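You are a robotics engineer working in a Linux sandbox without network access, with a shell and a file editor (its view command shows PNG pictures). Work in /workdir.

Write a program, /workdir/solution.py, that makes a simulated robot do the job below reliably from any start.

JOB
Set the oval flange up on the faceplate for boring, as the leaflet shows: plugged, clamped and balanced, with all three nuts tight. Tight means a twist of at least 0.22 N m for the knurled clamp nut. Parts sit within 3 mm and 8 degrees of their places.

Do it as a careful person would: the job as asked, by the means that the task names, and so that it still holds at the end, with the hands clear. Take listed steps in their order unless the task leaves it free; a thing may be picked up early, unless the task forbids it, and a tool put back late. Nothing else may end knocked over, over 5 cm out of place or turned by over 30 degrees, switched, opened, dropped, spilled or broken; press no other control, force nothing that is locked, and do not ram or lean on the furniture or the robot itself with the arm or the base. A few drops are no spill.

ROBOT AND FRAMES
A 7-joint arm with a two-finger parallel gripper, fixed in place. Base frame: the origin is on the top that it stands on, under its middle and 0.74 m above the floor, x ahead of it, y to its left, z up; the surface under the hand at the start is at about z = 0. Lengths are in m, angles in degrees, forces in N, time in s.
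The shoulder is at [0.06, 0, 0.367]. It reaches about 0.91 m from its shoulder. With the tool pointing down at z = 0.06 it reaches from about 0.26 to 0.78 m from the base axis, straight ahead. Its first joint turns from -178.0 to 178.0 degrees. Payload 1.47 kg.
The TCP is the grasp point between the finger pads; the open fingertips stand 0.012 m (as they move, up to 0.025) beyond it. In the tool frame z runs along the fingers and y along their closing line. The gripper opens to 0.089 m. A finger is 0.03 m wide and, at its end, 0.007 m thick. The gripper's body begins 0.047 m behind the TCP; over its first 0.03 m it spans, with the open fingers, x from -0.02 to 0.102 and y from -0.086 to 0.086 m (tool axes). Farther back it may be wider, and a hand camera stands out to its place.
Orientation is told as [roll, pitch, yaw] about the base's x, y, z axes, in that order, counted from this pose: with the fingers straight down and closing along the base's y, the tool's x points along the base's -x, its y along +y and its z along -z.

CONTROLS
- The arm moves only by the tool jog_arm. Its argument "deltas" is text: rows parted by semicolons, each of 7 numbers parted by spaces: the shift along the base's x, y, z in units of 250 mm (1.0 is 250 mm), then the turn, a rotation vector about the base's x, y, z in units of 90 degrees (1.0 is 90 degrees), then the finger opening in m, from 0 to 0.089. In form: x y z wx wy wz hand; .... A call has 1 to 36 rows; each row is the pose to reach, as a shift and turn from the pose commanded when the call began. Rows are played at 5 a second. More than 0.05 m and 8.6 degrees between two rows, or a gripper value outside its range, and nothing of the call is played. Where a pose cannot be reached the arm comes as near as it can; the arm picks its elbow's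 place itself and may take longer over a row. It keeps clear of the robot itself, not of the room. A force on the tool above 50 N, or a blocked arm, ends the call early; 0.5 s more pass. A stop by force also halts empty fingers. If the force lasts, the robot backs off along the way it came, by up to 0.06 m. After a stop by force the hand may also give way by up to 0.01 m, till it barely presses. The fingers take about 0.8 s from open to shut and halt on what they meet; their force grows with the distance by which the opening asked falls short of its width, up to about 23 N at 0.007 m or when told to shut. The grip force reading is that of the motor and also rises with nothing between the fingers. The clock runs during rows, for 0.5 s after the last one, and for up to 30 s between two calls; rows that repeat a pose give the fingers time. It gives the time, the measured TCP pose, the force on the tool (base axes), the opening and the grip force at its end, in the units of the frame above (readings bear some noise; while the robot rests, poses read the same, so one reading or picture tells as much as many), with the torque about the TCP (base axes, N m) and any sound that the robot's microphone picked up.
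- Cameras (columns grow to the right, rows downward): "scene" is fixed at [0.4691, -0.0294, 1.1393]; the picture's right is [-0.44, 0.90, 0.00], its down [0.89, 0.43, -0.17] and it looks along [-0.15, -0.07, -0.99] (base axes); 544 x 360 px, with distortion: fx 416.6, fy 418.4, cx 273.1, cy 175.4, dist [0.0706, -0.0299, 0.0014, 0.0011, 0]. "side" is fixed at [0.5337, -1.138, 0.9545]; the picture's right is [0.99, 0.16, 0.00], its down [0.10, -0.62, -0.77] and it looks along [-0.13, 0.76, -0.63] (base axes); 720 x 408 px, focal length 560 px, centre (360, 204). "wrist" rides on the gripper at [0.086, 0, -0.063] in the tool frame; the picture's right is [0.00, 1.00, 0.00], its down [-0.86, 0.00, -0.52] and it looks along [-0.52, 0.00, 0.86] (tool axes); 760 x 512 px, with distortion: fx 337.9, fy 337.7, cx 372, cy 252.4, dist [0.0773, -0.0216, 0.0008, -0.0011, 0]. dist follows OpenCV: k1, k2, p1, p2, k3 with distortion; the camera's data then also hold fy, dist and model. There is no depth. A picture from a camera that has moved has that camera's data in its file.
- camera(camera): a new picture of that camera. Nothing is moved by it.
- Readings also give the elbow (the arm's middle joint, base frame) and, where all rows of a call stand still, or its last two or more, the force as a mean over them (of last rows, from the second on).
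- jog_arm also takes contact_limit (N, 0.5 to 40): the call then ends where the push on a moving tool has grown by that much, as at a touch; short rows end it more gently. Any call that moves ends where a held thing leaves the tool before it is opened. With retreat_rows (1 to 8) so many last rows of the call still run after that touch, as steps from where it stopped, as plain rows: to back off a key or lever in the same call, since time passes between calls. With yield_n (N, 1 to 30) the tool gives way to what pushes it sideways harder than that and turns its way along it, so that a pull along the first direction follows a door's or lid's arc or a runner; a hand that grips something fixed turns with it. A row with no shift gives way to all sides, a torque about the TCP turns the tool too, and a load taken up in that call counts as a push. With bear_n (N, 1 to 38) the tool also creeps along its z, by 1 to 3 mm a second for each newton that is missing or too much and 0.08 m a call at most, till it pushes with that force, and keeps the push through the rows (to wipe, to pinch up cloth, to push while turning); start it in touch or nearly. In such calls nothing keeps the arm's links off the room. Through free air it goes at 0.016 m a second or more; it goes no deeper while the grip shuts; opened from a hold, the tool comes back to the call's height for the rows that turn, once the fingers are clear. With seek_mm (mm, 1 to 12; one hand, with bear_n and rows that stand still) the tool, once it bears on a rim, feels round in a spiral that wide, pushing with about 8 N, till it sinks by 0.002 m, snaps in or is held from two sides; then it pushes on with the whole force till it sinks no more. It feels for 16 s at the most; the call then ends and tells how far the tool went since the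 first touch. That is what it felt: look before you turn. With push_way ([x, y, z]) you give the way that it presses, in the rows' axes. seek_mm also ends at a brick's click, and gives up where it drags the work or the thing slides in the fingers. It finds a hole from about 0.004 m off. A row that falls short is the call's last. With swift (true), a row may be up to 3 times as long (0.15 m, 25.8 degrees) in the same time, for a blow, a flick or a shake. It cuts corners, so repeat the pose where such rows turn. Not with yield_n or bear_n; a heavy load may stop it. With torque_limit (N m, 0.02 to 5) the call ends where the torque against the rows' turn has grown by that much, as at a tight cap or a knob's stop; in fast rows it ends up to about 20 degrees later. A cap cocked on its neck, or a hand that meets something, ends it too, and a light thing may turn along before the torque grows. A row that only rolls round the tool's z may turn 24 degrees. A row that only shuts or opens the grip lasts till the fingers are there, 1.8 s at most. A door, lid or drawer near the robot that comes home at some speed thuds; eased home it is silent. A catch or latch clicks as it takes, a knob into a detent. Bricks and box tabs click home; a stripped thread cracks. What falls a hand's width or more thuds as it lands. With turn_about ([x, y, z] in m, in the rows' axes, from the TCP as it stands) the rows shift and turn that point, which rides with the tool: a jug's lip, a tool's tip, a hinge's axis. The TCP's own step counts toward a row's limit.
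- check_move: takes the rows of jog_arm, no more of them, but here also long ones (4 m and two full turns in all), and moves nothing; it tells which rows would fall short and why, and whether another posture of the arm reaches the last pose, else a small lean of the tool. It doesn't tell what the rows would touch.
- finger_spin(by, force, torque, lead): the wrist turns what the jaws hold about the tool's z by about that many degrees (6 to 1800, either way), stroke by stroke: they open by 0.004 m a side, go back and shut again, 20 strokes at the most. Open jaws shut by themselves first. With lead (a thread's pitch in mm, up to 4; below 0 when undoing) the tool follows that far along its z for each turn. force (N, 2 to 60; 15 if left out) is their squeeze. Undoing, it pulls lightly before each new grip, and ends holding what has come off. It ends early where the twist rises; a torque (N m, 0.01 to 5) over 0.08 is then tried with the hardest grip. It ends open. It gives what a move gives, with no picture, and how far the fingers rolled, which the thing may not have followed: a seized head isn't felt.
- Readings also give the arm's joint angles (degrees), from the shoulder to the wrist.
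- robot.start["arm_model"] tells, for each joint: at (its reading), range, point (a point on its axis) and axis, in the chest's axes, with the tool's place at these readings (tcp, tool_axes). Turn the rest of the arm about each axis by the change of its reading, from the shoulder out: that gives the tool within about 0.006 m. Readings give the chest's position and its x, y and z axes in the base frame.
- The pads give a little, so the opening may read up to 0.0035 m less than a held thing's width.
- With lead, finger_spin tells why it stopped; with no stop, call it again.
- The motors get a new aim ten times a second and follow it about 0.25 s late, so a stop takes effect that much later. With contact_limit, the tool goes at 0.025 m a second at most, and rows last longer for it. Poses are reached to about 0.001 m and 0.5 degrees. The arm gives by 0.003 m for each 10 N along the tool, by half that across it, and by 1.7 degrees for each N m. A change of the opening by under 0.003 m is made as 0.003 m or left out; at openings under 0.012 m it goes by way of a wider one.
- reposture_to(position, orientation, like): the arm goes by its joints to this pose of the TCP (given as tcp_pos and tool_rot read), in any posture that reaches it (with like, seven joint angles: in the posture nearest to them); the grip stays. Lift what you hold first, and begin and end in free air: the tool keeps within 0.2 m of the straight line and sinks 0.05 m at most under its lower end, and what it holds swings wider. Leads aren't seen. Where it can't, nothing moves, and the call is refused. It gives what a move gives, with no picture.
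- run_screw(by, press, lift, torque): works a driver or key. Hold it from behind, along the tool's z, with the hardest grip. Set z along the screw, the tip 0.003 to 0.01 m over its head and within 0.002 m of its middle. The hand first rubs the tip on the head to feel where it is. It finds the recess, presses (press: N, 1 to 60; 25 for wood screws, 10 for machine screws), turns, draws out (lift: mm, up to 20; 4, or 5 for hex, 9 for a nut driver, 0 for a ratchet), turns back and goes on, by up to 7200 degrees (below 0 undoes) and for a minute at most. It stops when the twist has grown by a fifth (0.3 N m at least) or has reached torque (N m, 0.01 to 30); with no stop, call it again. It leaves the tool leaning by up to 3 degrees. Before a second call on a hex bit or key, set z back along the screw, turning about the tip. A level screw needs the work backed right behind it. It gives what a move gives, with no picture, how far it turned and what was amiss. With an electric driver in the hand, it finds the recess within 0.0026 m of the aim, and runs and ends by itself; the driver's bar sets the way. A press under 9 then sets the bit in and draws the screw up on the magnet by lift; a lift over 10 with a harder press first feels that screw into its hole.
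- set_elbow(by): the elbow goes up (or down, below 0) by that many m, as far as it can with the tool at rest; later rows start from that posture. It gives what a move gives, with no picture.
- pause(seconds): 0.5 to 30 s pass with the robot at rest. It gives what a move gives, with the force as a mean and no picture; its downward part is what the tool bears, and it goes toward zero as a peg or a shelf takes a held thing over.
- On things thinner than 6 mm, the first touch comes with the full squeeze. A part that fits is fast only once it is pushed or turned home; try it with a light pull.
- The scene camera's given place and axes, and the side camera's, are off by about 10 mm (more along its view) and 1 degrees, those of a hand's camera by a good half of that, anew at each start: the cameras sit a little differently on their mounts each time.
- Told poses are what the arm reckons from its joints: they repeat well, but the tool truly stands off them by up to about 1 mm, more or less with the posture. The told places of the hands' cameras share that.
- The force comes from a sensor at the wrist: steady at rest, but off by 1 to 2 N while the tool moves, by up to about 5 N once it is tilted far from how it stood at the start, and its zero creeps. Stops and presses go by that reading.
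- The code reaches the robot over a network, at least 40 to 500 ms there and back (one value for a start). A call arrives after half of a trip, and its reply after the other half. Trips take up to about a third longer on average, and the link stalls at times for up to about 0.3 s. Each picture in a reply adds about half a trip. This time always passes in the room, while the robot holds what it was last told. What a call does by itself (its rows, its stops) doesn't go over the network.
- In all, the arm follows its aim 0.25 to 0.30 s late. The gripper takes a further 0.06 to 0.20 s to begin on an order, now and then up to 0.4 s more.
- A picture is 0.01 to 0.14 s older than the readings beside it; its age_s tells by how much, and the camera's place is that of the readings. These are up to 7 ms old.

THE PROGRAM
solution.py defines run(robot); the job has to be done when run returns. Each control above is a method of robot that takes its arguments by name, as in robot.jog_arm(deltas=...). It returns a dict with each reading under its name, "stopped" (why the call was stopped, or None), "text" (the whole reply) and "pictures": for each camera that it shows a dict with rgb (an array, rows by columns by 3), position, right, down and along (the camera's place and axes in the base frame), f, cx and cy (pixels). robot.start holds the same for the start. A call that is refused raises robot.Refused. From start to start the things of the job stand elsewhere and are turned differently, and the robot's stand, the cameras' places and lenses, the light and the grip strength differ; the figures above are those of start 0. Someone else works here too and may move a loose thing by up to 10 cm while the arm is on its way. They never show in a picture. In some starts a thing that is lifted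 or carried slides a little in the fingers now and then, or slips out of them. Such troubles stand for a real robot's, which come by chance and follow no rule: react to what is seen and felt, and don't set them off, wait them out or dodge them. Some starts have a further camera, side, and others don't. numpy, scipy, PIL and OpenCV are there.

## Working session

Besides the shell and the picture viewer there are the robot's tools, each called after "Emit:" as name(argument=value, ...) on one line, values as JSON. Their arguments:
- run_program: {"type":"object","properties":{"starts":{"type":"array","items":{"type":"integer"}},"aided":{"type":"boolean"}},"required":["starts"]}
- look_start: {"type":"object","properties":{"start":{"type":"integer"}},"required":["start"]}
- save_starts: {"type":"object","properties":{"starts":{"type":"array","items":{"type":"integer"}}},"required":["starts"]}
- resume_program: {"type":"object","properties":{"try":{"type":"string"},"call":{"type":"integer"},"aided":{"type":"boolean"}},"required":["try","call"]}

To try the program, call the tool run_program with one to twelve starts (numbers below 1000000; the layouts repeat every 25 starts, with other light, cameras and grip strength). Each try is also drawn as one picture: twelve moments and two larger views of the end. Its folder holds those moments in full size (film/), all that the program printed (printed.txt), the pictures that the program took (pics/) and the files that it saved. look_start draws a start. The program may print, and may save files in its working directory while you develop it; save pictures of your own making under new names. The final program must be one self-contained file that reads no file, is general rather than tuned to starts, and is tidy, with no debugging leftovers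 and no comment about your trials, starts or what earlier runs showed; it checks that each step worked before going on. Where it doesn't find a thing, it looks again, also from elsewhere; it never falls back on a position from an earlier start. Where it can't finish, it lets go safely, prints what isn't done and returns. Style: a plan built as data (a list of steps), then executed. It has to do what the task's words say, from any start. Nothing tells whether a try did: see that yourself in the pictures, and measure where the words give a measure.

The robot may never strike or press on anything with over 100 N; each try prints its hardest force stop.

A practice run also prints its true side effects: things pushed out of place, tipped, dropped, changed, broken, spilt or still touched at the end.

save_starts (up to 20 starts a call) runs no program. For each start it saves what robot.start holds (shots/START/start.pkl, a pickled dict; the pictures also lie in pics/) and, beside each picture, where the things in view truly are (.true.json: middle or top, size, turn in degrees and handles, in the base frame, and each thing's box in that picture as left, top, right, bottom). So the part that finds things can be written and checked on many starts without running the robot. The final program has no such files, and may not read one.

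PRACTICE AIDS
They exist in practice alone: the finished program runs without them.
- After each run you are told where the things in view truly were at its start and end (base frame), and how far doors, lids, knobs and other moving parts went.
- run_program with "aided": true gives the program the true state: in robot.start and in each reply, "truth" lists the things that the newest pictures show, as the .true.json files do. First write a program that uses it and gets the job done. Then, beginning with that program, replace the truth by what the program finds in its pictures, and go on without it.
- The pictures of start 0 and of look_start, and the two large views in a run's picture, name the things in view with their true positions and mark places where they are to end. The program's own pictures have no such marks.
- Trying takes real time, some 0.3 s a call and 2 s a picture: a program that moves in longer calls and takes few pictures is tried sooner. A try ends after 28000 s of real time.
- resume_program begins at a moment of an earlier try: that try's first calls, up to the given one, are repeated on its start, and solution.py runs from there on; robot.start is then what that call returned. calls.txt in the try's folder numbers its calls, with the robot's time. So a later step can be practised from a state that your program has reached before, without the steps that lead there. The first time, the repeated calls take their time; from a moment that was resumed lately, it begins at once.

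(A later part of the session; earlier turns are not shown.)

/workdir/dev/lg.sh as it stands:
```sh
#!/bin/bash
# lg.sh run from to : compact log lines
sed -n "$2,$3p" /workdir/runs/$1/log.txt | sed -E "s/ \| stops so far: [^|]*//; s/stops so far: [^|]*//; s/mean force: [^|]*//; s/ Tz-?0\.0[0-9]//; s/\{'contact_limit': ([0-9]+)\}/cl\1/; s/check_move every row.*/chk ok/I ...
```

```bash
cd /workdir; cp dev/sol.py dev/sol_016.py; python -c "import ast;ast.parse(open('solution.py').read())"; free -m | head -2
```

```text
               total        used        free      shared  buff/cache   available
Mem:            3984         330        3414          13         469        3654
```

Emit:
run_program(starts=[12,13,14,15,16,17,18])

```text
start 12: the program ran to its end; ended at 1337 s after 352 calls; force stops 0; side effects: none; picture: runs/016_start12/film.png
truly, at the start (base frame, m): oval flange middle [0.457, 0.031, 0.014], turned 134.0 degrees; locating bush middle [0.349, -0.035, 0.011], turned 2.0 degrees; rest button middle [0.387, 0.288, 0.011], turned -69.0 degrees; red locating plug middle [0.168, -0.139, 0.021], turned 65.0 degrees; heel post middle [0.283, -0.1, 0.021], turned -163.0 degrees; blue strap clamp middle [0.323, 0.131, 0.005], turned 90.0 degrees; locating bush middle [0.378, 0.082, 0.011], turned -54.0 degrees; rest button middle [0.317, -0.247, 0.011], turned 21.0 degrees; red locating plug middle [0.289, 0.237, 0.021], turned 111.0 degrees; heel post middle [0.368, 0.173, 0.021], turned 48.0 degrees; blue strap clamp middle [0.149, 0.212, 0.005], turned -170.0 degrees; large balance weight middle [0.595, -0.366, 0.007], turned -150.0 degrees; small balance weight middle [0.521, -0.284, 0.007], turned -154.0 degrees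; thick clamp washer middle [0.594, -0.107, 0.023], turned -62.0 degrees; thick clamp washer middle [0.617, -0.149, 0.023], turned -62.0 degrees; thick clamp washer middle [0.639, -0.191, 0.023], turned -62.0 degrees
truly, at the end (base frame, m): oval flange middle [0.47, -0.151, 0.07], turned 135.0 degrees; locating bush middle [0.442, -0.124, 0.045], turned -68.0 degrees; red locating plug middle [0.499, -0.18, 0.067], turned 72.0 degrees; heel post middle [0.418, -0.204, 0.055], turned -99.0 degrees; blue strap clamp middle [0.507, -0.116, 0.073], turned -46.0 degrees; locating bush middle [0.498, -0.18, 0.045], turned -49.0 degrees; rest button middle [0.482, -0.14, 0.045], turned 91.0 degrees; red locating plug middle [0.442, -0.123, 0.067], turned 31.0 degrees; heel post middle [0.523, -0.1, 0.055], turned 88.0 degrees; blue strap clamp middle [0.435, -0.187, 0.073], turned 134.0 degrees; large balance weight middle [0.391, -0.073, 0.053], turned -150.0 degrees; small balance weight middle [0.391, -0.073, 0.067], turned -155.0 degrees; thick clamp washer middle [0.502, -0.121, 0.081], turned -9.0 degrees; thick clamp washer middle [0.439, -0.182, 0.081], turned 1.0 degrees; thick clamp washer middle [0.391, -0.073, 0.076], turned -56.0 degrees; knurled clamp nut middle [0.439, -0.183, 0.092], turned 153.0 degrees
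second strap: the strap clamp cannot be gripped as it lies
The flange is set up, and all three nuts are tight.

start 13: the program ran to its end; ended at 1225 s after 340 calls; force stops 0; side effects: none; picture: runs/016_start13/film.png
truly, at the start (base frame, m): oval flange middle [0.432, 0.13, 0.014], turned -46.0 degrees; locating bush middle [0.266, 0.014, 0.011], turned 76.0 degrees; rest button middle [0.126, 0.273, 0.011], turned -67.0 degrees; red locating plug middle [0.326, 0.074, 0.021], turned -93.0 degrees; heel post middle [0.301, 0.306, 0.021], turned -154.0 degrees; blue strap clamp middle [0.36, 0.201, 0.005], turned 110.0 degrees; locating bush middle [0.176, 0.159, 0.011], turned -8.0 degrees; rest button middle [0.353, 0.353, 0.011], turned -118.0 degrees; red locating plug middle [0.108, 0.422, 0.021], turned -42.0 degrees; heel post middle [0.303, -0.099, 0.021], turned 159.0 degrees; blue strap clamp middle [0.273, 0.417, 0.005], turned -11.0 degrees; large balance weight middle [0.535, -0.356, 0.007], turned -27.0 degrees; small balance weight middle [0.559, -0.034, 0.007], turned 68.0 degrees; thick clamp washer middle [0.498, -0.182, 0.023], turned -56.0 degrees; thick clamp washer middle [0.525, -0.222, 0.023], turned -56.0 degrees; thick clamp washer middle [0.552, -0.262, 0.023], turned -56.0 degrees
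truly, at the end (base frame, m): oval flange middle [0.435, -0.046, 0.07], turned -45.0 degrees; locating bush middle [0.407, -0.017, 0.045], turned 70.0 degrees; rest button middle [0.423, -0.058, 0.045], turned -87.0 degrees; red locating plug middle [0.463, -0.074, 0.067], turned -88.0 degrees; heel post middle [0.382, -0.098, 0.055], turned -163.0 degrees; blue strap clamp middle [0.471, -0.009, 0.073], turned -45.0 degrees; locating bush middle [0.463, -0.074, 0.045], turned -18.0 degrees; rest button middle [0.447, -0.034, 0.045], turned -123.0 degrees; red locating plug middle [0.407, -0.018, 0.067], turned -151.0 degrees; heel post middle [0.487, 0.006, 0.055], turned 159.0 degrees; blue strap clamp middle [0.398, -0.081, 0.073], turned 135.0 degrees; large balance weight middle [0.356, 0.033, 0.053], turned -36.0 degrees; small balance weight middle [0.355, 0.033, 0.067], turned 67.0 degrees; thick clamp washer middle [0.466, -0.015, 0.081], turned 9.0 degrees; thick clamp washer middle [0.355, 0.033, 0.076], turned -57.0 degrees; thick clamp washer middle [0.404, -0.077, 0.081], turned 18.0 degrees
first strap: the strap clamp has left the fingers
The flange is set up, and all three nuts are tight.

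start 14: the program ran to its end; ended at 1052 s after 318 calls; force stops 0; side effects: none; picture: runs/016_start14/film.png
truly, at the start (base frame, m): oval flange middle [0.368, 0.132, 0.014], turned -27.0 degrees; locating bush middle [0.348, 0.277, 0.011], turned -78.0 degrees; rest button middle [0.231, -0.126, 0.011], turned -35.0 degrees; red locating plug middle [0.184, 0.306, 0.021], turned -90.0 degrees; heel post middle [0.191, 0.106, 0.021], turned -87.0 degrees; blue strap clamp middle [0.495, 0.016, 0.005], turned 174.0 degrees; locating bush middle [0.409, 0.027, 0.011], turned 120.0 degrees; rest button middle [0.265, -0.179, 0.011], turned -81.0 degrees; red locating plug middle [0.321, 0.223, 0.021], turned -133.0 degrees; heel post middle [0.315, -0.102, 0.021], turned -32.0 degrees; blue strap clamp middle [0.271, 0.292, 0.005], turned -42.0 degrees; large balance weight middle [0.715, -0.204, 0.007], turned 67.0 degrees; small balance weight middle [0.571, -0.469, 0.007], turned -16.0 degrees; thick clamp washer middle [0.576, -0.191, 0.023], turned -63.0 degrees; thick clamp washer middle [0.598, -0.234, 0.023], turned -63.0 degrees; thick clamp washer middle [0.619, -0.277, 0.023], turned -63.0 degrees
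truly, at the end (base frame, m): oval flange middle [0.47, -0.151, 0.07], turned -45.0 degrees; locating bush middle [0.499, -0.18, 0.045], turned -89.0 degrees; rest button middle [0.458, -0.164, 0.045], turned 39.0 degrees; red locating plug middle [0.498, -0.18, 0.067], turned 170.0 degrees; heel post middle [0.418, -0.204, 0.055], turned -117.0 degrees; blue strap clamp middle [0.506, -0.116, 0.073], turned -45.0 degrees; locating bush middle [0.442, -0.123, 0.045], turned 120.0 degrees; rest button middle [0.483, -0.14, 0.045], turned -11.0 degrees; red locating plug middle [0.442, -0.123, 0.067], turned 157.0 degrees; heel post middle [0.523, -0.1, 0.055], turned 8.0 degrees; blue strap clamp middle [0.435, -0.188, 0.073], turned 135.0 degrees; large balance weight middle [0.391, -0.073, 0.053], turned 72.0 degrees; small balance weight middle [0.391, -0.072, 0.067], turned -22.0 degrees; thick clamp washer middle [0.391, -0.072, 0.076], turned -58.0 degrees; thick clamp washer middle [0.439, -0.183, 0.081], turned 2.0 degrees; thick clamp washer middle [0.502, -0.12, 0.081], turned 12.0 degrees
The flange is set up, and all three nuts are tight.

start 15: the program ran to its end; ended at 1189 s after 351 calls; force stops 0; side effects: none; picture: runs/016_start15/film.png
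truly, at the start (base frame, m): oval flange middle [0.439, 0.053, 0.014], turned 148.0 degrees; locating bush middle [0.319, 0.097, 0.011], turned 103.0 degrees; rest button middle [0.388, 0.151, 0.011], turned 124.0 degrees; red locating plug middle [0.215, 0.187, 0.021], turned -176.0 degrees; heel post middle [0.537, -0.029, 0.021], turned -104.0 degrees; blue strap clamp middle [0.411, 0.23, 0.005], turned 117.0 degrees; locating bush middle [0.434, 0.172, 0.011], turned -91.0 degrees; rest button middle [0.334, -0.218, 0.011], turned 175.0 degrees; red locating plug middle [0.208, 0.301, 0.021], turned 157.0 degrees; heel post middle [0.274, -0.011, 0.021], turned -145.0 degrees; blue strap clamp middle [0.325, 0.255, 0.005], turned -129.0 degrees; large balance weight middle [0.391, -0.366, 0.007], turned -111.0 degrees; small balance weight middle [0.77, -0.372, 0.007], turned -26.0 degrees; thick clamp washer middle [0.677, -0.172, 0.023], turned -57.0 degrees; thick clamp washer middle [0.703, -0.212, 0.023], turned -57.0 degrees; thick clamp washer middle [0.729, -0.253, 0.023], turned -57.0 degrees
truly, at the end (base frame, m): oval flange middle [0.505, -0.186, 0.07], turned 135.0 degrees; locating bush middle [0.534, -0.215, 0.045], turned 98.0 degrees; rest button middle [0.518, -0.175, 0.045], turned 133.0 degrees; red locating plug middle [0.534, -0.215, 0.067], turned 179.0 degrees; heel post middle [0.558, -0.135, 0.055], turned -53.0 degrees; blue strap clamp middle [0.542, -0.151, 0.073], turned -45.0 degrees; locating bush middle [0.477, -0.158, 0.045], turned -101.0 degrees; rest button middle [0.494, -0.2, 0.045], turned -115.0 degrees; red locating plug middle [0.477, -0.158, 0.067], turned 69.0 degrees; heel post middle [0.453, -0.239,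 0.055], turned -127.0 degrees; blue strap clamp middle [0.47, -0.223, 0.073], turned 134.0 degrees; large balance weight middle [0.426, -0.108, 0.053], turned -107.0 degrees; small balance weight middle [0.426, -0.108, 0.067], turned -101.0 degrees; thick clamp washer middle [0.537, -0.157, 0.081], turned 8.0 degrees; thick clamp washer middle [0.474, -0.219, 0.081], turned 11.0 degrees; thick clamp washer middle [0.426, -0.107, 0.076], turned -53.0 degrees
flange: the oval flange is not where it was
The flange is set up, and all three nuts are tight.

start 16: the program ran to its end; ended at 1603 s after 504 calls; force stops 0; side effects: none; picture: runs/016_start16/film.png
truly, at the start (base frame, m): oval flange middle [0.388, -0.141, 0.014], turned -138.0 degrees; locating bush middle [0.367, -0.241, 0.011], turned -22.0 degrees; rest button middle [0.097, -0.329, 0.011], turned 138.0 degrees; red locating plug middle [0.359, -0.301, 0.021], turned 14.0 degrees; heel post middle [0.222, -0.243, 0.021], turned 86.0 degrees; blue strap clamp middle [0.312, 0.027, 0.005], turned -21.0 degrees; locating bush middle [0.189, -0.292, 0.011], turned 64.0 degrees; rest button middle [0.239, 0.012, 0.011], turned 50.0 degrees; red locating plug middle [0.503, -0.137, 0.021], turned 19.0 degrees; heel post middle [0.402, -0.385, 0.021], turned -72.0 degrees; blue strap clamp middle [0.387, -0.005, 0.005], turned 154.0 degrees; large balance weight middle [0.046, -0.602, 0.007], turned 156.0 degrees; small balance weight middle [0.366, -0.568, 0.007], turned -75.0 degrees; thick clamp washer middle [0.169, -0.62, 0.023], turned -94.0 degrees; thick clamp washer middle [0.166, -0.667, 0.023], turned -94.0 degrees; thick clamp washer middle [0.163, -0.715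, 0.023], turned -94.0 degrees
truly, at the end (base frame, m): oval flange middle [0.388, -0.141, 0.014], turned -138.0 degrees; locating bush middle [0.275, -0.4, 0.045], turned -27.0 degrees; rest button middle [0.165, -0.402, 0.009], turned 71.0 degrees; red locating plug middle [0.359, -0.301, 0.021], turned 14.0 degrees; heel post middle [0.222, -0.243, 0.021], turned 86.0 degrees; blue strap clamp middle [0.312, 0.027, 0.005], turned -21.0 degrees; locating bush middle [0.275, -0.48, 0.045], turned 60.0 degrees; rest button middle [0.292, -0.44, 0.045], turned 56.0 degrees; red locating plug middle [0.503, -0.137, 0.021], turned 19.0 degrees; heel post middle [0.402, -0.385, 0.021], turned -72.0 degrees; blue strap clamp middle [0.387, -0.005, 0.005], turned 154.0 degrees; large balance weight middle [0.046, -0.602, 0.007], turned 156.0 degrees; small balance weight middle [0.366, -0.568, 0.007], turned -75.0 degrees; thick clamp washer middle [0.169, -0.62, 0.023], turned -94.0 degrees; thick clamp washer middle [0.166, -0.667, 0.023], turned -94.0 degrees; thick clamp washer middle [0.163, -0.715, 0.023], turned -94.0 degrees
first rest button: the rest button has left the fingers
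first rest button: the rest button is not where it was
first rest button: the rest button is not where it was
first rest button: the rest button cannot be gripped as it lies
first rest button: the rest button cannot be gripped as it lies
first rest button: the rest button cannot be gripped as it lies
first rest button: the rest button cannot be gripped as it lies
first rest button: the rest button cannot be gripped as it lies
first rest button: the rest button cannot be gripped as it lies
first rest button: the rest button cannot be gripped as it lies
first rest button: the rest button cannot be gripped as it lies
first rest button: the rest button cannot be gripped as it lies
second rest button: the rest button cannot be gripped as it lies
second rest button: the rest button cannot be gripped as it lies
second rest button: the rest button cannot be gripped as it lies
second rest button: the rest button cannot be gripped as it lies
second rest button: the rest button cannot be gripped as it lies
second rest button: the rest button cannot be gripped as it lies
second rest button: the rest button cannot be gripped as it lies
second rest button: the rest button cannot be gripped as it lies
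second rest button: the rest button cannot be gripped as it lies
second rest button: the rest button cannot be gripped as it lies
second rest button: the rest button cannot be gripped as it lies
second rest button: the rest button cannot be gripped as it lies
second rest button: the rest button cannot be gripped as it lies
second rest button: the rest button cannot be gripped as it lies
second rest button: the rest button cannot be gripped as it lies
second rest button: the rest button cannot be gripped as it lies
Stopped: the second rest button cannot be fitted
Not done: second rest button, flange, centre plug, outer plug, first heel post, second heel post, first strap, second strap, large weight, small weight, first clamp washer, second clamp washer, weight washer, first clamp nut, second clamp nut, weight nut

start 17: the program ran to its end; ended at 1310 s after 428 calls; force stops 0; side effects: none; picture: runs/016_start17/film.png
truly, at the start (base frame, m): oval flange middle [0.38, 0.161, 0.014], turned 160.0 degrees; locating bush middle [0.201, 0.356, 0.011], turned 51.0 degrees; rest button middle [0.351, -0.201, 0.011], turned 36.0 degrees; red locating plug middle [0.485, 0.273, 0.021], turned -125.0 degrees; heel post middle [0.252, -0.041, 0.021], turned -77.0 degrees; blue strap clamp middle [0.348, 0.329, 0.005], turned 155.0 degrees; locating bush middle [0.484, 0.121, 0.011], turned -68.0 degrees; rest button middle [0.302, -0.078, 0.011], turned -141.0 degrees; red locating plug middle [0.437, 0.257, 0.021], turned -110.0 degrees; heel post middle [0.338, 0.259, 0.021], turned 76.0 degrees; blue strap clamp middle [0.174, 0.218, 0.005], turned 140.0 degrees; large balance weight middle [0.694, -0.153, 0.007], turned -142.0 degrees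; small balance weight middle [0.536, -0.228, 0.007], turned -136.0 degrees; thick clamp washer middle [0.594, -0.195, 0.023], turned -38.0 degrees; thick clamp washer middle [0.632, -0.224, 0.023], turned -38.0 degrees; thick clamp washer middle [0.67, -0.254, 0.023], turned -38.0 degrees
truly, at the end (base frame, m): oval flange middle [0.505, -0.115, 0.07], turned 135.0 degrees; locating bush middle [0.534, -0.144, 0.045], turned 41.0 degrees; rest button middle [0.518, -0.104, 0.045], turned 96.0 degrees; red locating plug middle [0.534, -0.144, 0.067], turned 154.0 degrees; heel post middle [0.453, -0.169, 0.055], turned -58.0 degrees; blue strap clamp middle [0.542, -0.081, 0.073], turned -46.0 degrees; locating bush middle [0.477, -0.088, 0.045], turned -63.0 degrees; rest button middle [0.494, -0.128, 0.045], turned -110.0 degrees; red locating plug middle [0.477, -0.087, 0.067], turned -169.0 degrees; heel post middle [0.558, -0.064, 0.055], turned 81.0 degrees; blue strap clamp middle [0.47, -0.152, 0.073], turned 135.0 degrees; large balance weight middle [0.427, -0.037, 0.053], turned -147.0 degrees; small balance weight middle [0.427, -0.037, 0.067], turned -141.0 degrees; thick clamp washer middle [0.537, -0.086, 0.08], turned 23.0 degrees; thick clamp washer middle [0.475, -0.148, 0.081], turned 27.0 degrees; thick clamp washer middle [0.427, -0.037, 0.076], turned -35.0 degrees
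first rest button: the rest button is not where it was
The flange is set up, and all three nuts are tight.

start 18: the program ran to its end; ended at 1172 s after 354 calls; force stops 0; side effects: none; picture: runs/016_start18/film.png
truly, at the start (base frame, m): oval flange middle [0.52, 0.071, 0.014], turned -45.0 degrees; locating bush middle [0.36, 0.331, 0.011], turned 13.0 degrees; rest button middle [0.438, 0.067, 0.011], turned -33.0 degrees; red locating plug middle [0.225, -0.12, 0.021], turned 72.0 degrees; heel post middle [0.378, -0.017, 0.021], turned -36.0 degrees; blue strap clamp middle [0.462, 0.355, 0.005], turned 129.0 degrees; locating bush middle [0.44, 0.145, 0.011], turned 88.0 degrees; rest button middle [0.409, 0.041, 0.011], turned -82.0 degrees; red locating plug middle [0.304, 0.197, 0.021], turned -175.0 degrees; heel post middle [0.617, -0.056, 0.021], turned -95.0 degrees; blue strap clamp middle [0.393, 0.23, 0.005], turned -86.0 degrees; large balance weight middle [0.36, -0.261, 0.007], turned 59.0 degrees; small balance weight middle [0.71, -0.175, 0.007], turned 50.0 degrees; thick clamp washer middle [0.517, -0.21, 0.023], turned -26.0 degrees; thick clamp washer middle [0.56, -0.231, 0.023], turned -26.0 degrees; thick clamp washer middle [0.603, -0.252, 0.023], turned -26.0 degrees
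truly, at the end (base frame, m): oval flange middle [0.505, -0.117, 0.07], turned -45.0 degrees; locating bush middle [0.534, -0.145, 0.045], turned 7.0 degrees; rest button middle [0.518, -0.105, 0.045], turned -14.0 degrees; red locating plug middle [0.534, -0.145, 0.067], turned 67.0 degrees; heel post middle [0.454, -0.169, 0.055], turned -131.0 degrees; blue strap clamp middle [0.47, -0.152, 0.073], turned 135.0 degrees; locating bush middle [0.477, -0.088, 0.045], turned 84.0 degrees; rest button middle [0.494, -0.128, 0.045], turned -127.0 degrees; red locating plug middle [0.477, -0.088, 0.067], turned 115.0 degrees; heel post middle [0.558, -0.064, 0.055], turned -55.0 degrees; blue strap clamp middle [0.542, -0.08, 0.073], turned -45.0 degrees; large balance weight middle [0.426, -0.037, 0.053], turned 53.0 degrees; small balance weight middle [0.427, -0.038, 0.067], turned 54.0 degrees; thick clamp washer middle [0.537, -0.086, 0.081], turned 88.0 degrees; thick clamp washer middle [0.426, -0.037, 0.076], turned -23.0 degrees; thick clamp washer middle [0.475, -0.148, 0.081], turned 39.0 degrees
second rest button: the fingers missed the rest button
The flange is set up, and all three nuts are tight.
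```

```bash
cd /workdir/dev; cat ev.sh; ./ev.sh 016_start16 1 520 230 | head -90
```

```text
#!/bin/bash
# ev.sh run from to : events only
grep -n '^[>!F]' /workdir/runs/$1/log.txt | awk -F: -v a=$2 -v b=$3 '$1>=a && $1<=b' | grep -v '> search\|> recover\|> do \|> comb' | sed -E 's/(> update).*( [a-z]{3}[0-9]+\*).*/\1\2/; s/(> update).* lacking/\1 lacking/; s/ = None  ?/ /; s/-0\.0\b/0/g; s/\b0\.0\b/0/g; s/ s0\.00//; s/  +/ /g' | cut -c1-${4:-200}
23:> update lacking [] cpu23
25:> survey cpu33
26:> choose centre bush = Grasp(2.9 bush([368.1 -242.2 10.7] z[0, 0, 1.0] y-0 s0.84) Aim([368.1 -242.2 38.1] y140 tw178 p0.0) o38) 
31:> recognise bush([368.1 -242.2 10.7] z[0, 0, 1.0] y-0 s0.84) = bush([368.1 -242.1 10.7] z[0, 0, 1.0] y-0 s0.85) 
35:> fetch centre bush bush([0 0 27.4] z[0, 0, -1.0] y-40) 
39:> measure_hold bush([-0.2 0.2 26.7] z[0, 0, -1.0] y-40 s0.75) 
40:> line_up seat = Aim([275.6 -400.8 71.7] y135 tw197 p0.0) 0.0mm 
42:> lower Aim([275.6 -400.8 71.7] y135 tw197 p0.0) 0.0mm 6 = -0.1mm 
46:> inspect 1 off [0.1 0.4 -0.2] tilt0 s0.91
47:> check centre bush = True 
49:> choose outer bush = Grasp(3.2 bush([189.8 -292.7 10.7] z[0, 0, 1.0] y0 s0.83) Aim([189.8 -292.7 38.1] y110 tw176 p0.0) o38) 
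54:> recognise bush([189.8 -292.7 10.7] z[0, 0, 1.0] y0 s0.83) = bush([189.5 -292.8 10.7] z[0, 0, 1.0] y-0 s0.88) 
58:> fetch outer bush bush([0 0 27.4] z[0, 0, -1.0] y-70) 
62:> measure_hold bush([0.2 0.1 27.4] z[0, 0, -1.0] y-70 s0.78) 
63:> line_up seat = Aim([275.5 -480.5 72.4] y105 tw171 p0.2) 0.0mm 
65:> lower Aim([275.5 -480.5 72.4] y105 tw171 p0.2) 0.0mm 6 = -0.3mm 
69:> inspect 1 off [0.2 0.3 -0.3] tilt0 s0.92
70:> check outer bush = True 
81:> update but50*
83:> choose first rest button = Grasp(3.4 button([97.2 -329.1 10.5] z[0, 0, 1.0] y0 s0.79) Aim([97.2 -329.1 38.0] y100 tw184 p0.0) o30) 
88:> recognise button([97.2 -329.1 10.5] z[0, 0, 1.0] y0 s0.79) = button([97.1 -329.6 10.5] z[0, 0, 1.0] y-0 s0.81) 
92:! fetch first rest button Trouble the rest button has left the fingers
103:> update but50*
112:> update but50*
121:> update but79*
124:> choose first rest button = Grasp(3.5 button([407.1 -393.1 11.0] z[0, 0, 1.0] y0 s0.83) Aim([407.1 -393.1 38.5] y170 tw219 p0.0) o30) 
129:> recognise button([407.1 -393.1 11.0] z[0, 0, 1.0] y0 s0.83) 
130:! fetch first rest button Trouble the rest button is not where it was
141:> update but79*
149:> update but62*
157:> update but64*
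160:> choose first rest button = Grasp(3.1 button([80.6 -336.8 8.9] z[-0.92, -0.39, -0.02] y18 s0.79) Aim([71.6 -340.6 30.0] y23 tw111 p-10.0) o30) cpu3
166:> recognise button([80.6 -336.8 8.9] z[-0.92, -0.39, -0.02] y18 s0.79) = button([80.5 -336.8 8.8] z[-0.93, -0.38, 0] y-80 s0.79) 
170:> fetch first rest button button([-5.9 0 22.4] z[0.99, 0, -0.16] y-1) cpu4
171:> line_up seat 
172:> line_up seatB 
176:> measure_hold button([-5.9 -0.1 23.3] z[0.99, 0, -0.16] y-1 s0.71) 
177:> line_up seatB = Aim([78.2 -450.4 31.0] y29 tw116 p-9.3) 0.0mm 
179:> lower Aim([78.2 -450.4 31.0] y29 tw116 p-9.3) 0.0mm 4 = -0.4mm 
191:> update but64*
193:> put_down cpu13
194:> choose first rest button = Grasp(2.8 button([84.1 -445.4 8.9] z[-0.88, -0.48, -0.01] y29 s0.71) Aim([75.5 -450.1 30.0] y28 tw116 p-10.0) o30) cpu2
200:> recognise button([84.1 -445.4 8.9] z[-0.88, -0.48, -0.01] y29 s0.71) 
201:! fetch first rest button Trouble the rest button is not where it was
212:> update but64*
215:> choose first rest button 
216:> push button([165.3 -402.7 9.1] z[-0.95, 0.31, 0] y-160 s0.69) cpu6
217:! fetch first rest button Trouble the rest button cannot be gripped as it lies
228:> update but64*
231:> choose first rest button 
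232:> push button([165.6 -402.5 9.0] z[-0.95, 0.31, -0.01] y-17 s0.64) cpu5
233:! fetch first rest button Trouble the rest button cannot be gripped as it lies
244:> update but64*
247:> choose first rest button 
248:> push button([386.5 -412.4 8.0] z[0.82, 0.49, 0.31] y31 s0.64) cpu8
249:! fetch first rest button Trouble the rest button cannot be gripped as it lies
259:> update but60*
267:> update but60*
275:> update but60*
284:> update but49*
293:> update but64*
296:> choose first rest button 
297:> push button([165.3 -402.4 9.0] z[-0.95, 0.31, -0.01] y-20 s0.68) cpu5
298:! fetch first rest button Trouble the rest button cannot be gripped as it lies
308:> update but64*
311:> choose first rest button 
312:> push button([165.4 -402.2 8.9] z[-0.96, 0.3, -0.01] y-15 s0.65) cpu5
313:! fetch first rest button Trouble the rest button cannot be gripped as it lies
324:> update but63*
327:> choose first rest button 
332:> push button([415.7 -368.2 10.4] z[-0.75, -0.35, 0.56] y-143 s0.64) 
333:! fetch first rest button Trouble the rest button cannot be gripped as it lies
344:> update but63*
353:> update but47*
361:> update but63*
371:> update but55*
379:> update but63*
382:> choose first rest button 
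383:> push button([165.4 -402.2 8.8] z[-0.96, 0.29, -0.01] y-15 s0.63) cpu6
384:! fetch first rest button Trouble the rest button cannot be gripped as it lies
395:> update but62*
403:> update but62*
411:> update but62*
414:> choose first rest button 
415:> push button([204.2 -231.1 8.1] z[0.44, -0.84, 0.31] y-62 s0.72) cpu9
416:! fetch first rest button Trouble the rest button cannot be gripped as it lies
427:> update but62*
436:> update but62*
439:> choose first rest button 
440:> push button([219.7 -221.2 9.0] z[0.5, -0.86, 0] y-64 s0.72) cpu9
```

View /workdir/runs/016_start16/film.png

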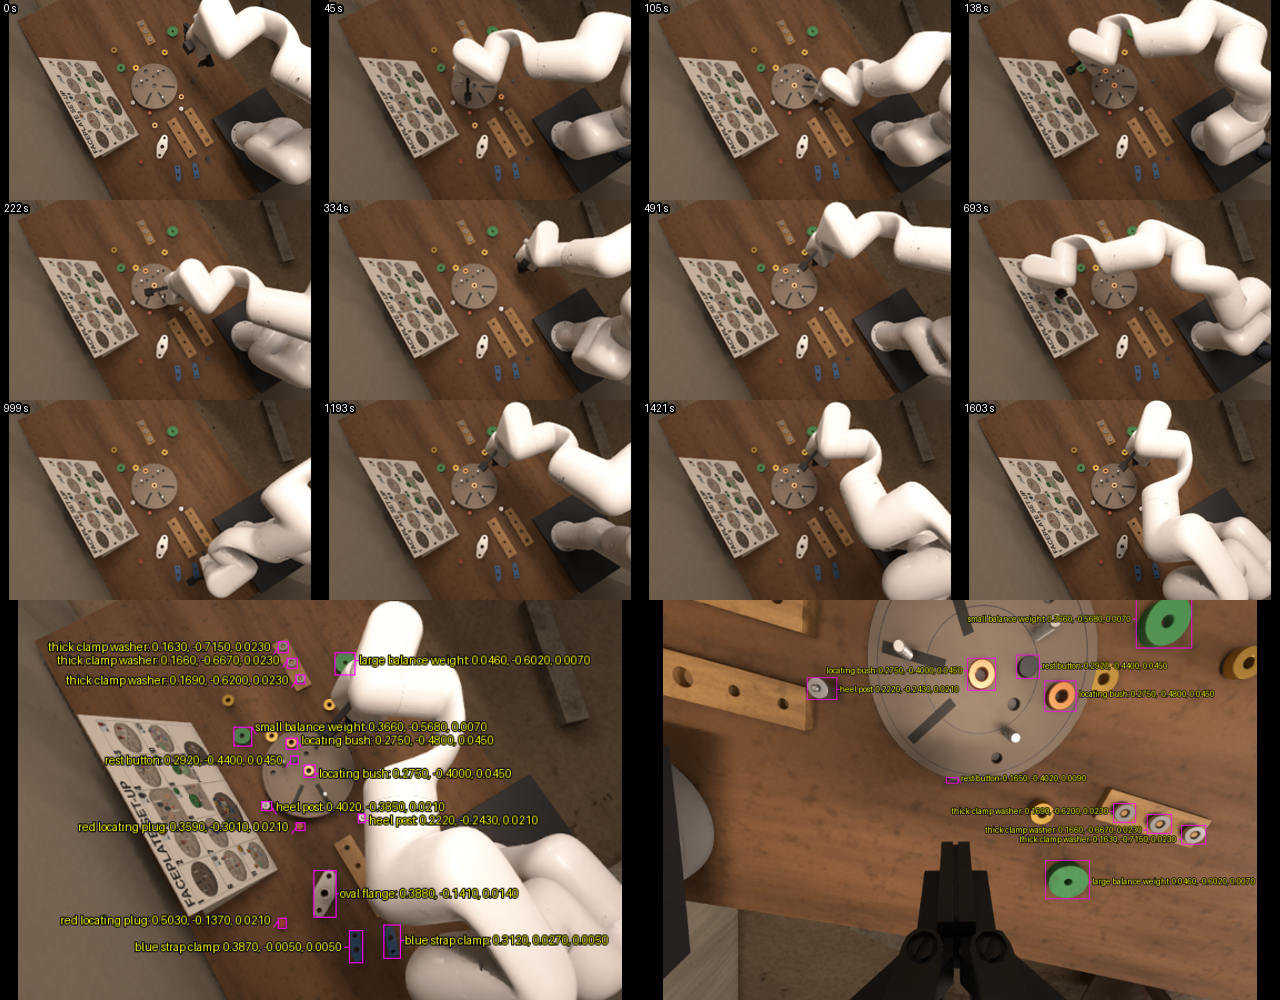

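```bash
cd /workdir/dev; grep -n '> update' ../runs/016_start16/log.txt | cut -c1-150 | sed -n 1,12p; cat st.py; ./lg.sh 016_start16 70 123 170 | grep -v check_move | head -60
```

```text
23:> update  = None bus84 bus83 but78 but50 fla77 plu78 plu74 pos74 pos68 cla90 cla88 wei96 wei96 was87 was87 was85 nut90 nut89 nut88 lacking [] cpu23
81:> update  = None but79 but50* fla77 plu78 plu74 pos77 pos54 cla90 cla88 wei96 wei96 was78 was76 was72 nut95 nut92 nut87 lacking [] cpu20
103:> update  = None but74* but50* fla77 plu78 plu57 pos77 pos69 cla90 cla88 wei96 wei96 was78 was76 was72 nut95 nut92 nut92 lacking [] cpu9
112:> update  = None but74* but50* fla77 plu78 plu57 pos77 pos65 cla90 cla88 wei97 wei96 was82 was81 was80 nut94 nut92 nut89 lacking [] cpu5
121:> update  = None but83 but79* fla77 plu84 plu78 pos70 cla90 cla88 wei97 wei96 was82 was81 was80 nut92 nut89 nut86 lacking ['heel post'] cpu6
141:> update  = None but79* fla75 plu73 plu71 pos74 pos59 cla90 cla88 wei97 wei95 was82 was81 was80 nut89 nut86 nut79 lacking ['rest button'] cpu16
149:> update  = None but79* but62* fla75 plu73 plu71 pos72 pos59 cla90 cla88 wei97 wei96 was82 was81 was80 nut91 nut86 nut86 lacking [] cpu7
157:> update  = None but79* but64* fla70 plu86 plu65 pos59 pos58 cla90 cla88 wei97 wei96 was82 was81 was80 nut91 nut86 nut86 lacking [] cpu17
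191:> update  = None but71* but64* fla70 plu86 plu65 pos67 pos58 cla90 cla88 wei97 wei96 was81 was81 was80 nut94 nut91 nut84 lacking [] cpu12
212:> update  = None but69* but64* fla70 plu86 plu65 pos65 pos58 cla90 cla88 wei97 wei96 was81 was81 was80 nut94 nut91 nut84 lacking [] cpu13
228:> update  = None but64* but64* fla70 plu86 plu65 pos72 pos58 cla90 cla88 wei97 wei96 was82 was81 was80 nut93 nut91 nut84 lacking [] cpu9
244:> update  = None but64* but64* fla70 plu86 plu65 pos73 pos58 cla90 cla88 wei96 wei96 was81 was80 was78 nut93 nut91 nut84 lacking [] cpu11
"""load states.pkl of a run: view(k) with all screens, job state"""
import pickle, sys, numpy as np, cv2, geo
from sol import *
import sol
SH={v.name:v for v in vars(sol).values() if isinstance(v,Shape)}
def un(t): return Thing(SH[t[0]],t[1],t[2]) if t else None
class Run:
    def __init__(s,run):
        s.run=run; s.S={d['pic']:d for d in pickle.load(open(f'/workdir/runs/{run}/states.pkl','rb'))}; s.P=geo.pics(run)[1:]
    def bench(s,k):
        d=s.S[k]; b=Bench.__new__(Bench); b.plate=d['plate']; b.bare=d['bare']; b.furniture=[un(t) for t in d['furniture']]; b.loose=[un(t) for t in d['loose']]
        b.missed=[]; b.fitted={}
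        for i in d['fitted']: b.fitted[PLAN[i]]=b.seat(PLAN[i]).thing
        return b
    def view(s,k):
        d=s.S[k]; v=View(s.P[k-1],d['trim'],d['neutral']); v.screens=[Thing(finger_shape(d['width']),d['T'])]+s.bench(k).fixed; return v
    def aim(s,k): return Aim.of(s.S[k]['T'],s.S[k]['yaw'])
    def held(s,k): return un(s.S[k]['held'])
def crop(v,things,r=70,k=3,gain=1.5,at=None):
    c=v.project(things[0].middle if at is None else np.array(at)); x0,y0=int(c[0]-r),int(c[1]-r); pad=np.pad(v.rgb,((600,600),(600,600),(0,0)))
    im=cv2.resize(np.clip(pad[y0+600:y0+600+2*r,x0+600:x0+600+2*r].astype(np.float32)*gain,0,255).astype(np.uint8),None,fx=k,fy=k,interpolation=cv2.INTER_CUBIC)
    for t,col in zip(things,((0,255,0),(255,0,255),(0,255,255))):
        pts,_,_=visible_outline(t,v)
        for u in (v.project(apply(t.T,pts))-(x0,y0)+.5)*k: cv2.circle(im,tuple(int(x) for x in u),1,col,-1)
    return im
def show(ims,cols=4,name='m2'):
    h=max(i.shape[0] for i in ims); w=max(i.shape[1] for i in ims); rows=-(-len(ims)//cols)
    out=np.zeros((rows*h,cols*w,3),np.uint8)
    for n,i in enumerate(ims): out[n//cols*h:n//cols*h+i.shape[0],n%cols*w:n%cols*w+i.shape[1]]=i
    cv2.imwrite(f'/workdir/pics/{name}.png',out[...,::-1])
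> check outer bush = True 
> do outer bush = None cpu2
 # 51 chk ok
 # 52 jog 14 t129 [281.2 -477.6 174.4] F [-0.7 0.2 0.3] w0.0 q -71 23 10 113 -19 46 108 
 # 53 pic 17
 # 54 chk ok
 # 55 jog 15 t134 [271.6 -473.1 174.4] F [-0.1 0.5 -0.2] w0.0 q -94 19 27 126 -18 28 13 
 # 56 pic 18
 # 57 chk ok
 # 58 jog 11 t138 [313.2 -484.0 169.9] F [-0.5 0.4 -0.3] w0.0 q -93 34 37 105 -29 54 -36 
 # 59 pic 19
> update = None but79 but50* fla77 plu78 plu74 pos77 pos54 cla90 cla88 wei96 wei96 was78 was76 was72 nut95 nut92 nut87 lacking [] cpu20
> search [275.3 -480.6 44.9] = None cpu21
> choose first rest button = Grasp(3.4 button([97.2 -329.1 10.5] z[0.0, -0.0, 1.0] y0 s0.79) Aim([97.2 -329.1 38.0] y100 tw184 p0.0) o30) 
 # 60 chk ok
 # 61 jog 13 t163 [96.6 -328.6 123.5] F [-0.1 0.3 -0.2] w29.9 q -110 1 26 157 -1 22 -4 
 # 62 jog 2 t164 [97.6 -328.3 83.4] F [-0.7 0.6 -0.2] w29.9 q -112 11 24 156 -19 14 10 
 # 63 pic 20
> recognise button([97.2 -329.1 10.5] z[0.0, -0.0, 1.0] y0 s0.79) = button([97.1 -329.6 10.5] z[0.0, -0.0, 1.0] y-0 s0.81) 
 # 64 jog 3 cl5 t168 [96.2 -330.1 38.0] F [-0.6 0.7 -0.3] w29.9 q -100 22 9 153 -32 6 20 
 # 65 jog 2 t170 [96.6 -329.7 37.9] F [-0.5 0.8 0.2] w17.7 q -99 22 8 153 -32 6 21 
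 # 66 jog 7 t172 [96.7 -329.0 126.8] F [-0.6 0.2 -0.5] w0.0 q -114 0 31 157 -0 23 -3 | stopped in row 7: the held thing left the tool; the commanded pose is now the measu
! fetch first rest button Trouble the rest button has left the fingers
 # 67 jog 3 cl15 t175 [96.6 -328.9 187.1] F [-0.3 0.6 0.0] w0.0 q -110 -13 28 156 10 37 -11 
 # 68 chk ok
 # 69 jog 12 t179 [102.3 -324.7 174.4] F [-0.5 0.4 0.0] w0.0 q -124 -18 50 161 10 28 60 
 # 70 pic 21
 # 71 chk ok
 # 72 jog 11 t183 [100.2 -367.0 169.5] F [-0.8 0.4 -0.2] w0.0 q -118 1 34 145 -1 40 1 
 # 73 pic 22
 # 74 chk ok
 # 75 jog 11 t187 [90.2 -326.7 174.4] F [-0.1 0.6 -0.4] w0.0 q -107 -13 21 160 28 30 -87 
 # 76 pic 23
> update = None but74* but50* fla77 plu78 plu57 pos77 pos69 cla90 cla88 wei96 wei96 was78 was76 was72 nut95 nut92 nut92 lacking [] cpu9
> search [96.7 -329.0 126.8] = None cpu9
 # 77 chk ok
 # 78 jog 19 t201 [116.4 -458.5 174.6] F [-0.4 0.5 -0.4] w0.0 q -113 13 33 132 -28 36 89 
 # 79 jog 5 t203 [122.2 -486.3 174.0] F [-0.6 0.4 -0.2] w0.0 q -108 20 29 122 -28 45 115 
 # 80 pic 24
 # 81 chk ok
 # 82 jog 15 t208 [112.3 -480.2 174.9] F [0.1 0.4 -0.1] w0.0 q -133 17 48 134 -28 27 19 
 # 83 pic 25
> update = None but74* but50* fla77 plu78 plu57 pos77 pos65 cla90 cla88 wei97 wei96 was82 was81 was80 nut94 nut92 nut89 lacking [] cpu5
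> search [114.4 -488.0 126.8] 2 = None cpu5
 # 84 chk ok
 # 85 jog 12 t217 [262.3 -307.0 174.3] F [-0.4 0.1 -0.1] w0.0 q -113 -5 61 149 -9 35 103 
 # 86 pic 26
 # 87 chk ok
 # 88 jog 19 t222 [263.2 -306.0 221.9] F [0.1 1.0 -0.1] w0.0 q -73 -15 15 154 18 34 -51 
 # 89 jog 9 t225 [264.0 -305.0 241.0] F [-0.3 0.6 -0.3] w0.0 q -65 -12 4 145 15 48 -104 
 # 90 pic 27
> update = None but83 but79* fla77 plu84 plu78 pos70 cla90 cla88 wei97 wei96 was82 was81 was80 nut92 nut89 nut86 lacking ['heel post'] cpu6
> search [255.7 -311.3 126.8] 2 = None cpu7
> recover first rest button the rest button has left the fingers = None cpu21
```

```bash
cd /workdir/dev; cat src/b_view.py | sed -n 1,215p
```

```text
# ---------------------------------------------------------------- pictures

# Each colour as a tolerance and a track through log(red / green), log(green / blue), from shine
# to shade, taken against the faceplate's grey.
COLOURS = {
    'steel': (0.075, [(-0.18, -0.18), (-0.06, -0.08)]),
    'black': (0.075, [(-0.14, -0.18), (-0.05, -0.1)]),
    'copper': (0.08, [(0.3, 0.36), (0.42, 0.5), (0.62, 0.95)]),
    'brass': (0.11, [(-0.15, 0.35), (0.1, 0.55), (0.3, 1.0)]),
    'red': (0.14, [(0.42, 0.0), (0.75, 0.22), (0.88, 0.6)]),
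    'green': (0.16, [(-0.35, 0.1), (-0.8, 0.42), (-0.55, 0.68)]),
    'blue': (0.1, [(-0.27, -0.3), (-0.58, -0.47)]),
    'pine': (0.04, [(0.1, 0.21), (0.14, 0.29), (0.2, 0.42)]),
    'bench': (0.06, [(0.14, 0.12), (0.23, 0.26)]),
}
METALS = ('steel', 'copper', 'brass')


class View:
    """A picture with its camera; `trim` takes the told place of the camera to the true one."""

    def __init__(self, picture, trim=np.eye(4), neutral=np.zeros(2)):
        self.rgb = np.asarray(picture['rgb'])[..., :3]
        self.focal = np.array([picture['f'], picture.get('fy', picture['f'])])
        self.centre = np.array([picture['cx'], picture['cy']])
        self.dist = np.array(picture.get('dist', np.zeros(5)), float)
        self.told = np.eye(4)
        self.told[:3, :3] = Rotation.from_matrix(
            np.array([picture['right'], picture['down'], picture['along']]).T).as_matrix()
        self.told[:3, 3] = picture['position']
        self.T = self.told @ trim
        self.neutral = neutral
        self.screens = []
        self.colour_maps = {}

    @property
    def eye(self):
        return self.T[:3, 3]

    def project(self, points, T=None):
        T = self.T if T is None else T
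        local = (np.asarray(points) - T[:3, 3]) @ T[:3, :3]
        x, y = np.moveaxis(local[..., :2] / np.maximum(local[..., 2:], 1e-3), -1, 0)
        k1, k2, p1, p2, k3 = self.dist
        r2 = np.minimum(x * x + y * y, 2.5)
        gain = 1 + r2 * (k1 + r2 * (k2 + r2 * k3))
        bent = np.stack([x * gain + 2 * p1 * x * y + p2 * (r2 + 2 * x * x),
                         y * gain + 2 * p2 * x * y + p1 * (r2 + 2 * y * y)], -1)
        return bent * self.focal + self.centre

    def frames(self, uv, margin=3):
        height, width = self.rgb.shape[:2]
        return ((uv >= margin) & (uv < np.array([width, height]) - margin)).all(-1)

    def sees(self, points):
        """Which points lie in the picture and behind none of the things that screen it."""
        seen = self.frames(self.project(points))
        for screen in self.screens:
            if seen.any():
                seen[seen] = ~screen.hides(points[seen], self.eye)
        return seen

    def sample(self, image, uv):
        flat = np.clip(uv, -10, 2000).astype(np.float32).reshape(-1, uv.shape[-2], 2)
        return cv2.remap(image, flat, None, cv2.INTER_LINEAR).reshape(uv.shape[:-1] + image.shape[2:])

    def pixel_size(self, point):
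        return (point - self.eye) @ self.T[:3, 2] / self.focal[0]

    @cached_property
    def grey(self):
        return cv2.GaussianBlur(np.float32(self.rgb).mean(2), (0, 0), 0.7)

    @cached_property
    def slopes(self):
        """Gradients of brightness and of two colour differences, relative to the local brightness."""
        red, green, blue = cv2.split(np.float32(self.rgb))
        layers = [self.grey] + [cv2.GaussianBlur(layer, (0, 0), 1.1) for layer in
                                (1.2 * (red - blue), 2.0 * green - red - blue)]
        layers = cv2.merge(layers)
        level = cv2.GaussianBlur(self.grey, (0, 0), 3)[..., None] + 30
        return [cv2.Sobel(layers, cv2.CV_32F, dx, 1 - dx, scale=1 / 8) / level for dx in (1, 0)]

    @cached_property
    def grain(self):
        """The gradient that noise and texture alone give."""
        gx, gy = self.slopes
        return float(np.sqrt(np.median((gx * gx + gy * gy).sum(2)))) + 0.002

    @cached_property
    def edges(self):
        """Each pixel's edge direction as a doubled angle; its length nears 1 on a clear edge."""
        gx, gy = self.slopes
        power = (gx * gx + gy * gy).sum(2) + (2 * self.grain) ** 2
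        return cv2.merge([(gx * gx - gy * gy).sum(2) / power, 2 * (gx * gy).sum(2) / power])

    @cached_property
    def chroma(self):
        red, green, blue = cv2.split(np.log(cv2.GaussianBlur(np.float32(self.rgb), (0, 0), 1.0) + 6))
        return cv2.merge([red - green, green - blue])

    def likeness(self, colour, uv):
        """How like that colour these pixels are, from 0 to 1; glare passes for any metal."""
        if colour not in self.colour_maps:
            tolerance, track = COLOURS[colour]
            chart = np.ones((512, 512), np.uint8)
            cv2.polylines(chart, [(256 + 200 * (track + self.neutral)).astype(np.int32)], False, 0)
            chart = np.exp(-(cv2.distanceTransform(chart, cv2.DIST_L2, 5) / 200 / tolerance) ** 2)
            glare = (self.rgb[..., 0] > 245) * np.float32(0.6 * (colour in METALS))
            self.colour_maps[colour] = np.uint8(255 * np.maximum(self.sample(chart, 256 + 200 * self.chroma), glare))
        return self.sample(self.colour_maps[colour], uv) / np.float32(255)

    def agreement(self, uv, normals):
        """How well the picture has edges at these pixels that lie across these normals."""
        doubled = np.stack([normals[..., 0] ** 2 - normals[..., 1] ** 2, 2 * normals.prod(-1)], -1)
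        return (self.sample(self.edges, uv) * doubled).sum(-1)

    def normals(self, points, across, along):
        """The picture's normals of edges that run along `along`, pointing the way of `across`."""
        uv = self.project(points)
        tangent = self.project(points + 1e-4 * along) - uv
        normal = tangent[:, ::-1] * (1, -1) / (np.linalg.norm(tangent, axis=1, keepdims=True) + 1e-12)
        return normal * np.sign(((self.project(points + 1e-4 * across) - uv) * normal).sum(1, keepdims=True))


def crest(response, offsets, least, reach):
    """Per row, the offset of the strongest peak near zero, and whether there is one."""
    inner = response[:, 1:-1]
    peaks = (inner >= response[:, :-2]) & (inner > response[:, 2:]) & (inner > least)
    best = (peaks * inner * np.exp(-(offsets[1:-1] / reach) ** 2)).argmax(1)
    rows = np.arange(len(best))
    before, here, after = (response[rows, best + k] for k in range(3))
    fine = 0.5 * (before - after) / np.minimum(before - 2 * here + after, -1e-9)
    return offsets[best + 1] + np.clip(fine, -1, 1) * (offsets[1] - offsets[0]), peaks.any(1)


def edge_lines(thing, view):
    """A thing's edges as lines through points of its own frame, each with its body.

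    They are the silhouettes and the mouths of the bores; a post, whose sides mirror the bench, adds its near rim.
    """
    shape, eye = thing.shape, apply(inverse(thing.T), view.eye)
    for solid in shape.solids:
        order = cv2.convexHull(np.float32(view.project(apply(thing.T, solid.corners))), returnPoints=False)[:, 0]
        yield solid, solid.corners[np.r_[order, order[0]]]
    for x, radius, low, high in shape.bores:
        for z, side in ((high, 1), (low, -1)):
            ray = eye - np.array([x, 0, z]) * MM
            if side * ray[2] > 0.3 * np.linalg.norm(ray):
                mouth = at_height(circle(radius, x, 24), z)[np.r_[:24, 0]] * MM
                yield min(shape.solids, key=lambda s: (mouth @ s.planes[:, :3].T + s.planes[:, 3]).max()), mouth
    if shape is POST and 14 < heading((eye[2] - 34 * MM, np.hypot(*eye[:2]))) < 42:
        yield shape.solids[0], MM * np.array([10 * towards(heading(eye) + a) + 33.5 * UP for a in range(-80, 81, 10)])


def outline(thing, view, count=110):
    """The visible edges of a thing: points in its own frame, and their normals in the picture."""
    eye = apply(inverse(thing.T), view.eye)
    owners, lines = zip(*edge_lines(thing, view))
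    runs = [np.diff(view.project(apply(thing.T, line)), axis=0) for line in lines]
    lengths = [np.r_[0, np.linalg.norm(run, axis=1).cumsum()] + 1e-9 * np.arange(len(run) + 1) for run in runs]
    spacing = max(sum(length[-1] for length in lengths) / count, 1.0)
    points, normals = [], []
    for owner, line, run, length in zip(owners, lines, runs, lengths):
        stations = np.arange(spacing / 2, length[-1], spacing)
        index = np.searchsorted(length, stations) - 1
        span = np.diff(length)[index, None]
        here = line[index] + (line[index + 1] - line[index]) * (stations[:, None] - length[index, None]) / span
        free = np.ones(len(here), bool)
        for solid in thing.shape.solids:
            if solid is not owner and len(here):
                free &= ~solid.blocks(here, eye)
        points.append(here[free])
        normals.append((run[index, ::-1] * (1, -1) / span)[free])
    return np.vstack(points), np.vstack(normals)


def visible_outline(thing, view):
    """The part of the outline that the view shows, and what share of the whole that is."""
    points, normals = outline(thing, view)
    seen = view.sees(apply(thing.T, points))
    return points[seen], normals[seen], seen.sum() / max(len(seen), 1)


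def match(thing, view):
    """How well the outline lies on edges, from 0 to 1; an outline that is mostly hidden counts less."""
    points, normals, share = visible_outline(thing, view)
    if len(points) < 8:
        return 0.0
    agreement = view.agreement(view.project(apply(thing.T, points)), normals)
    return float(agreement.mean() * min(1, share / 0.6))


def slide(thing, view, reach, axes=np.eye(3)[:2]):
    """The thing, shifted along two axes by up to `reach` to where its outline matches best."""
    points, normals, share = visible_outline(thing, view)
    if len(points) < 8:
        return Thing(thing.shape, thing.T)
    points = apply(thing.T, points)
    uv = view.project(points)
    rates = np.array([view.project(points + axis * MM) - uv for axis in axes]) / MM
    steps = np.linspace(-reach, reach, 2 * int(min(reach / view.pixel_size(thing.middle) / 1.3, 14) + 1) + 1)
    shifts = np.stack(np.meshgrid(steps, steps), -1).reshape(-1, 2)
    scores = view.agreement(uv + np.tensordot(shifts, rates, 1), normals).mean(1) * min(1, share / 0.6)
    best = scores.argmax()
    return Thing(thing.shape, pose(shifts[best] @ axes) @ thing.T, float(scores[best]))


def refine(thing, views, play, frame=np.eye(4), reaches=(3.0, 2.0, 1.3)):
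    """Fits a thing's outline to the edges of some views.

    `play` tells how far it may be off: three shifts in mm and three turns in degrees, along the
    axes of `frame` and about the thing's middle.
    """
    scale = np.r_[np.array(play[:3]) * MM, np.radians(play[3:])]
```

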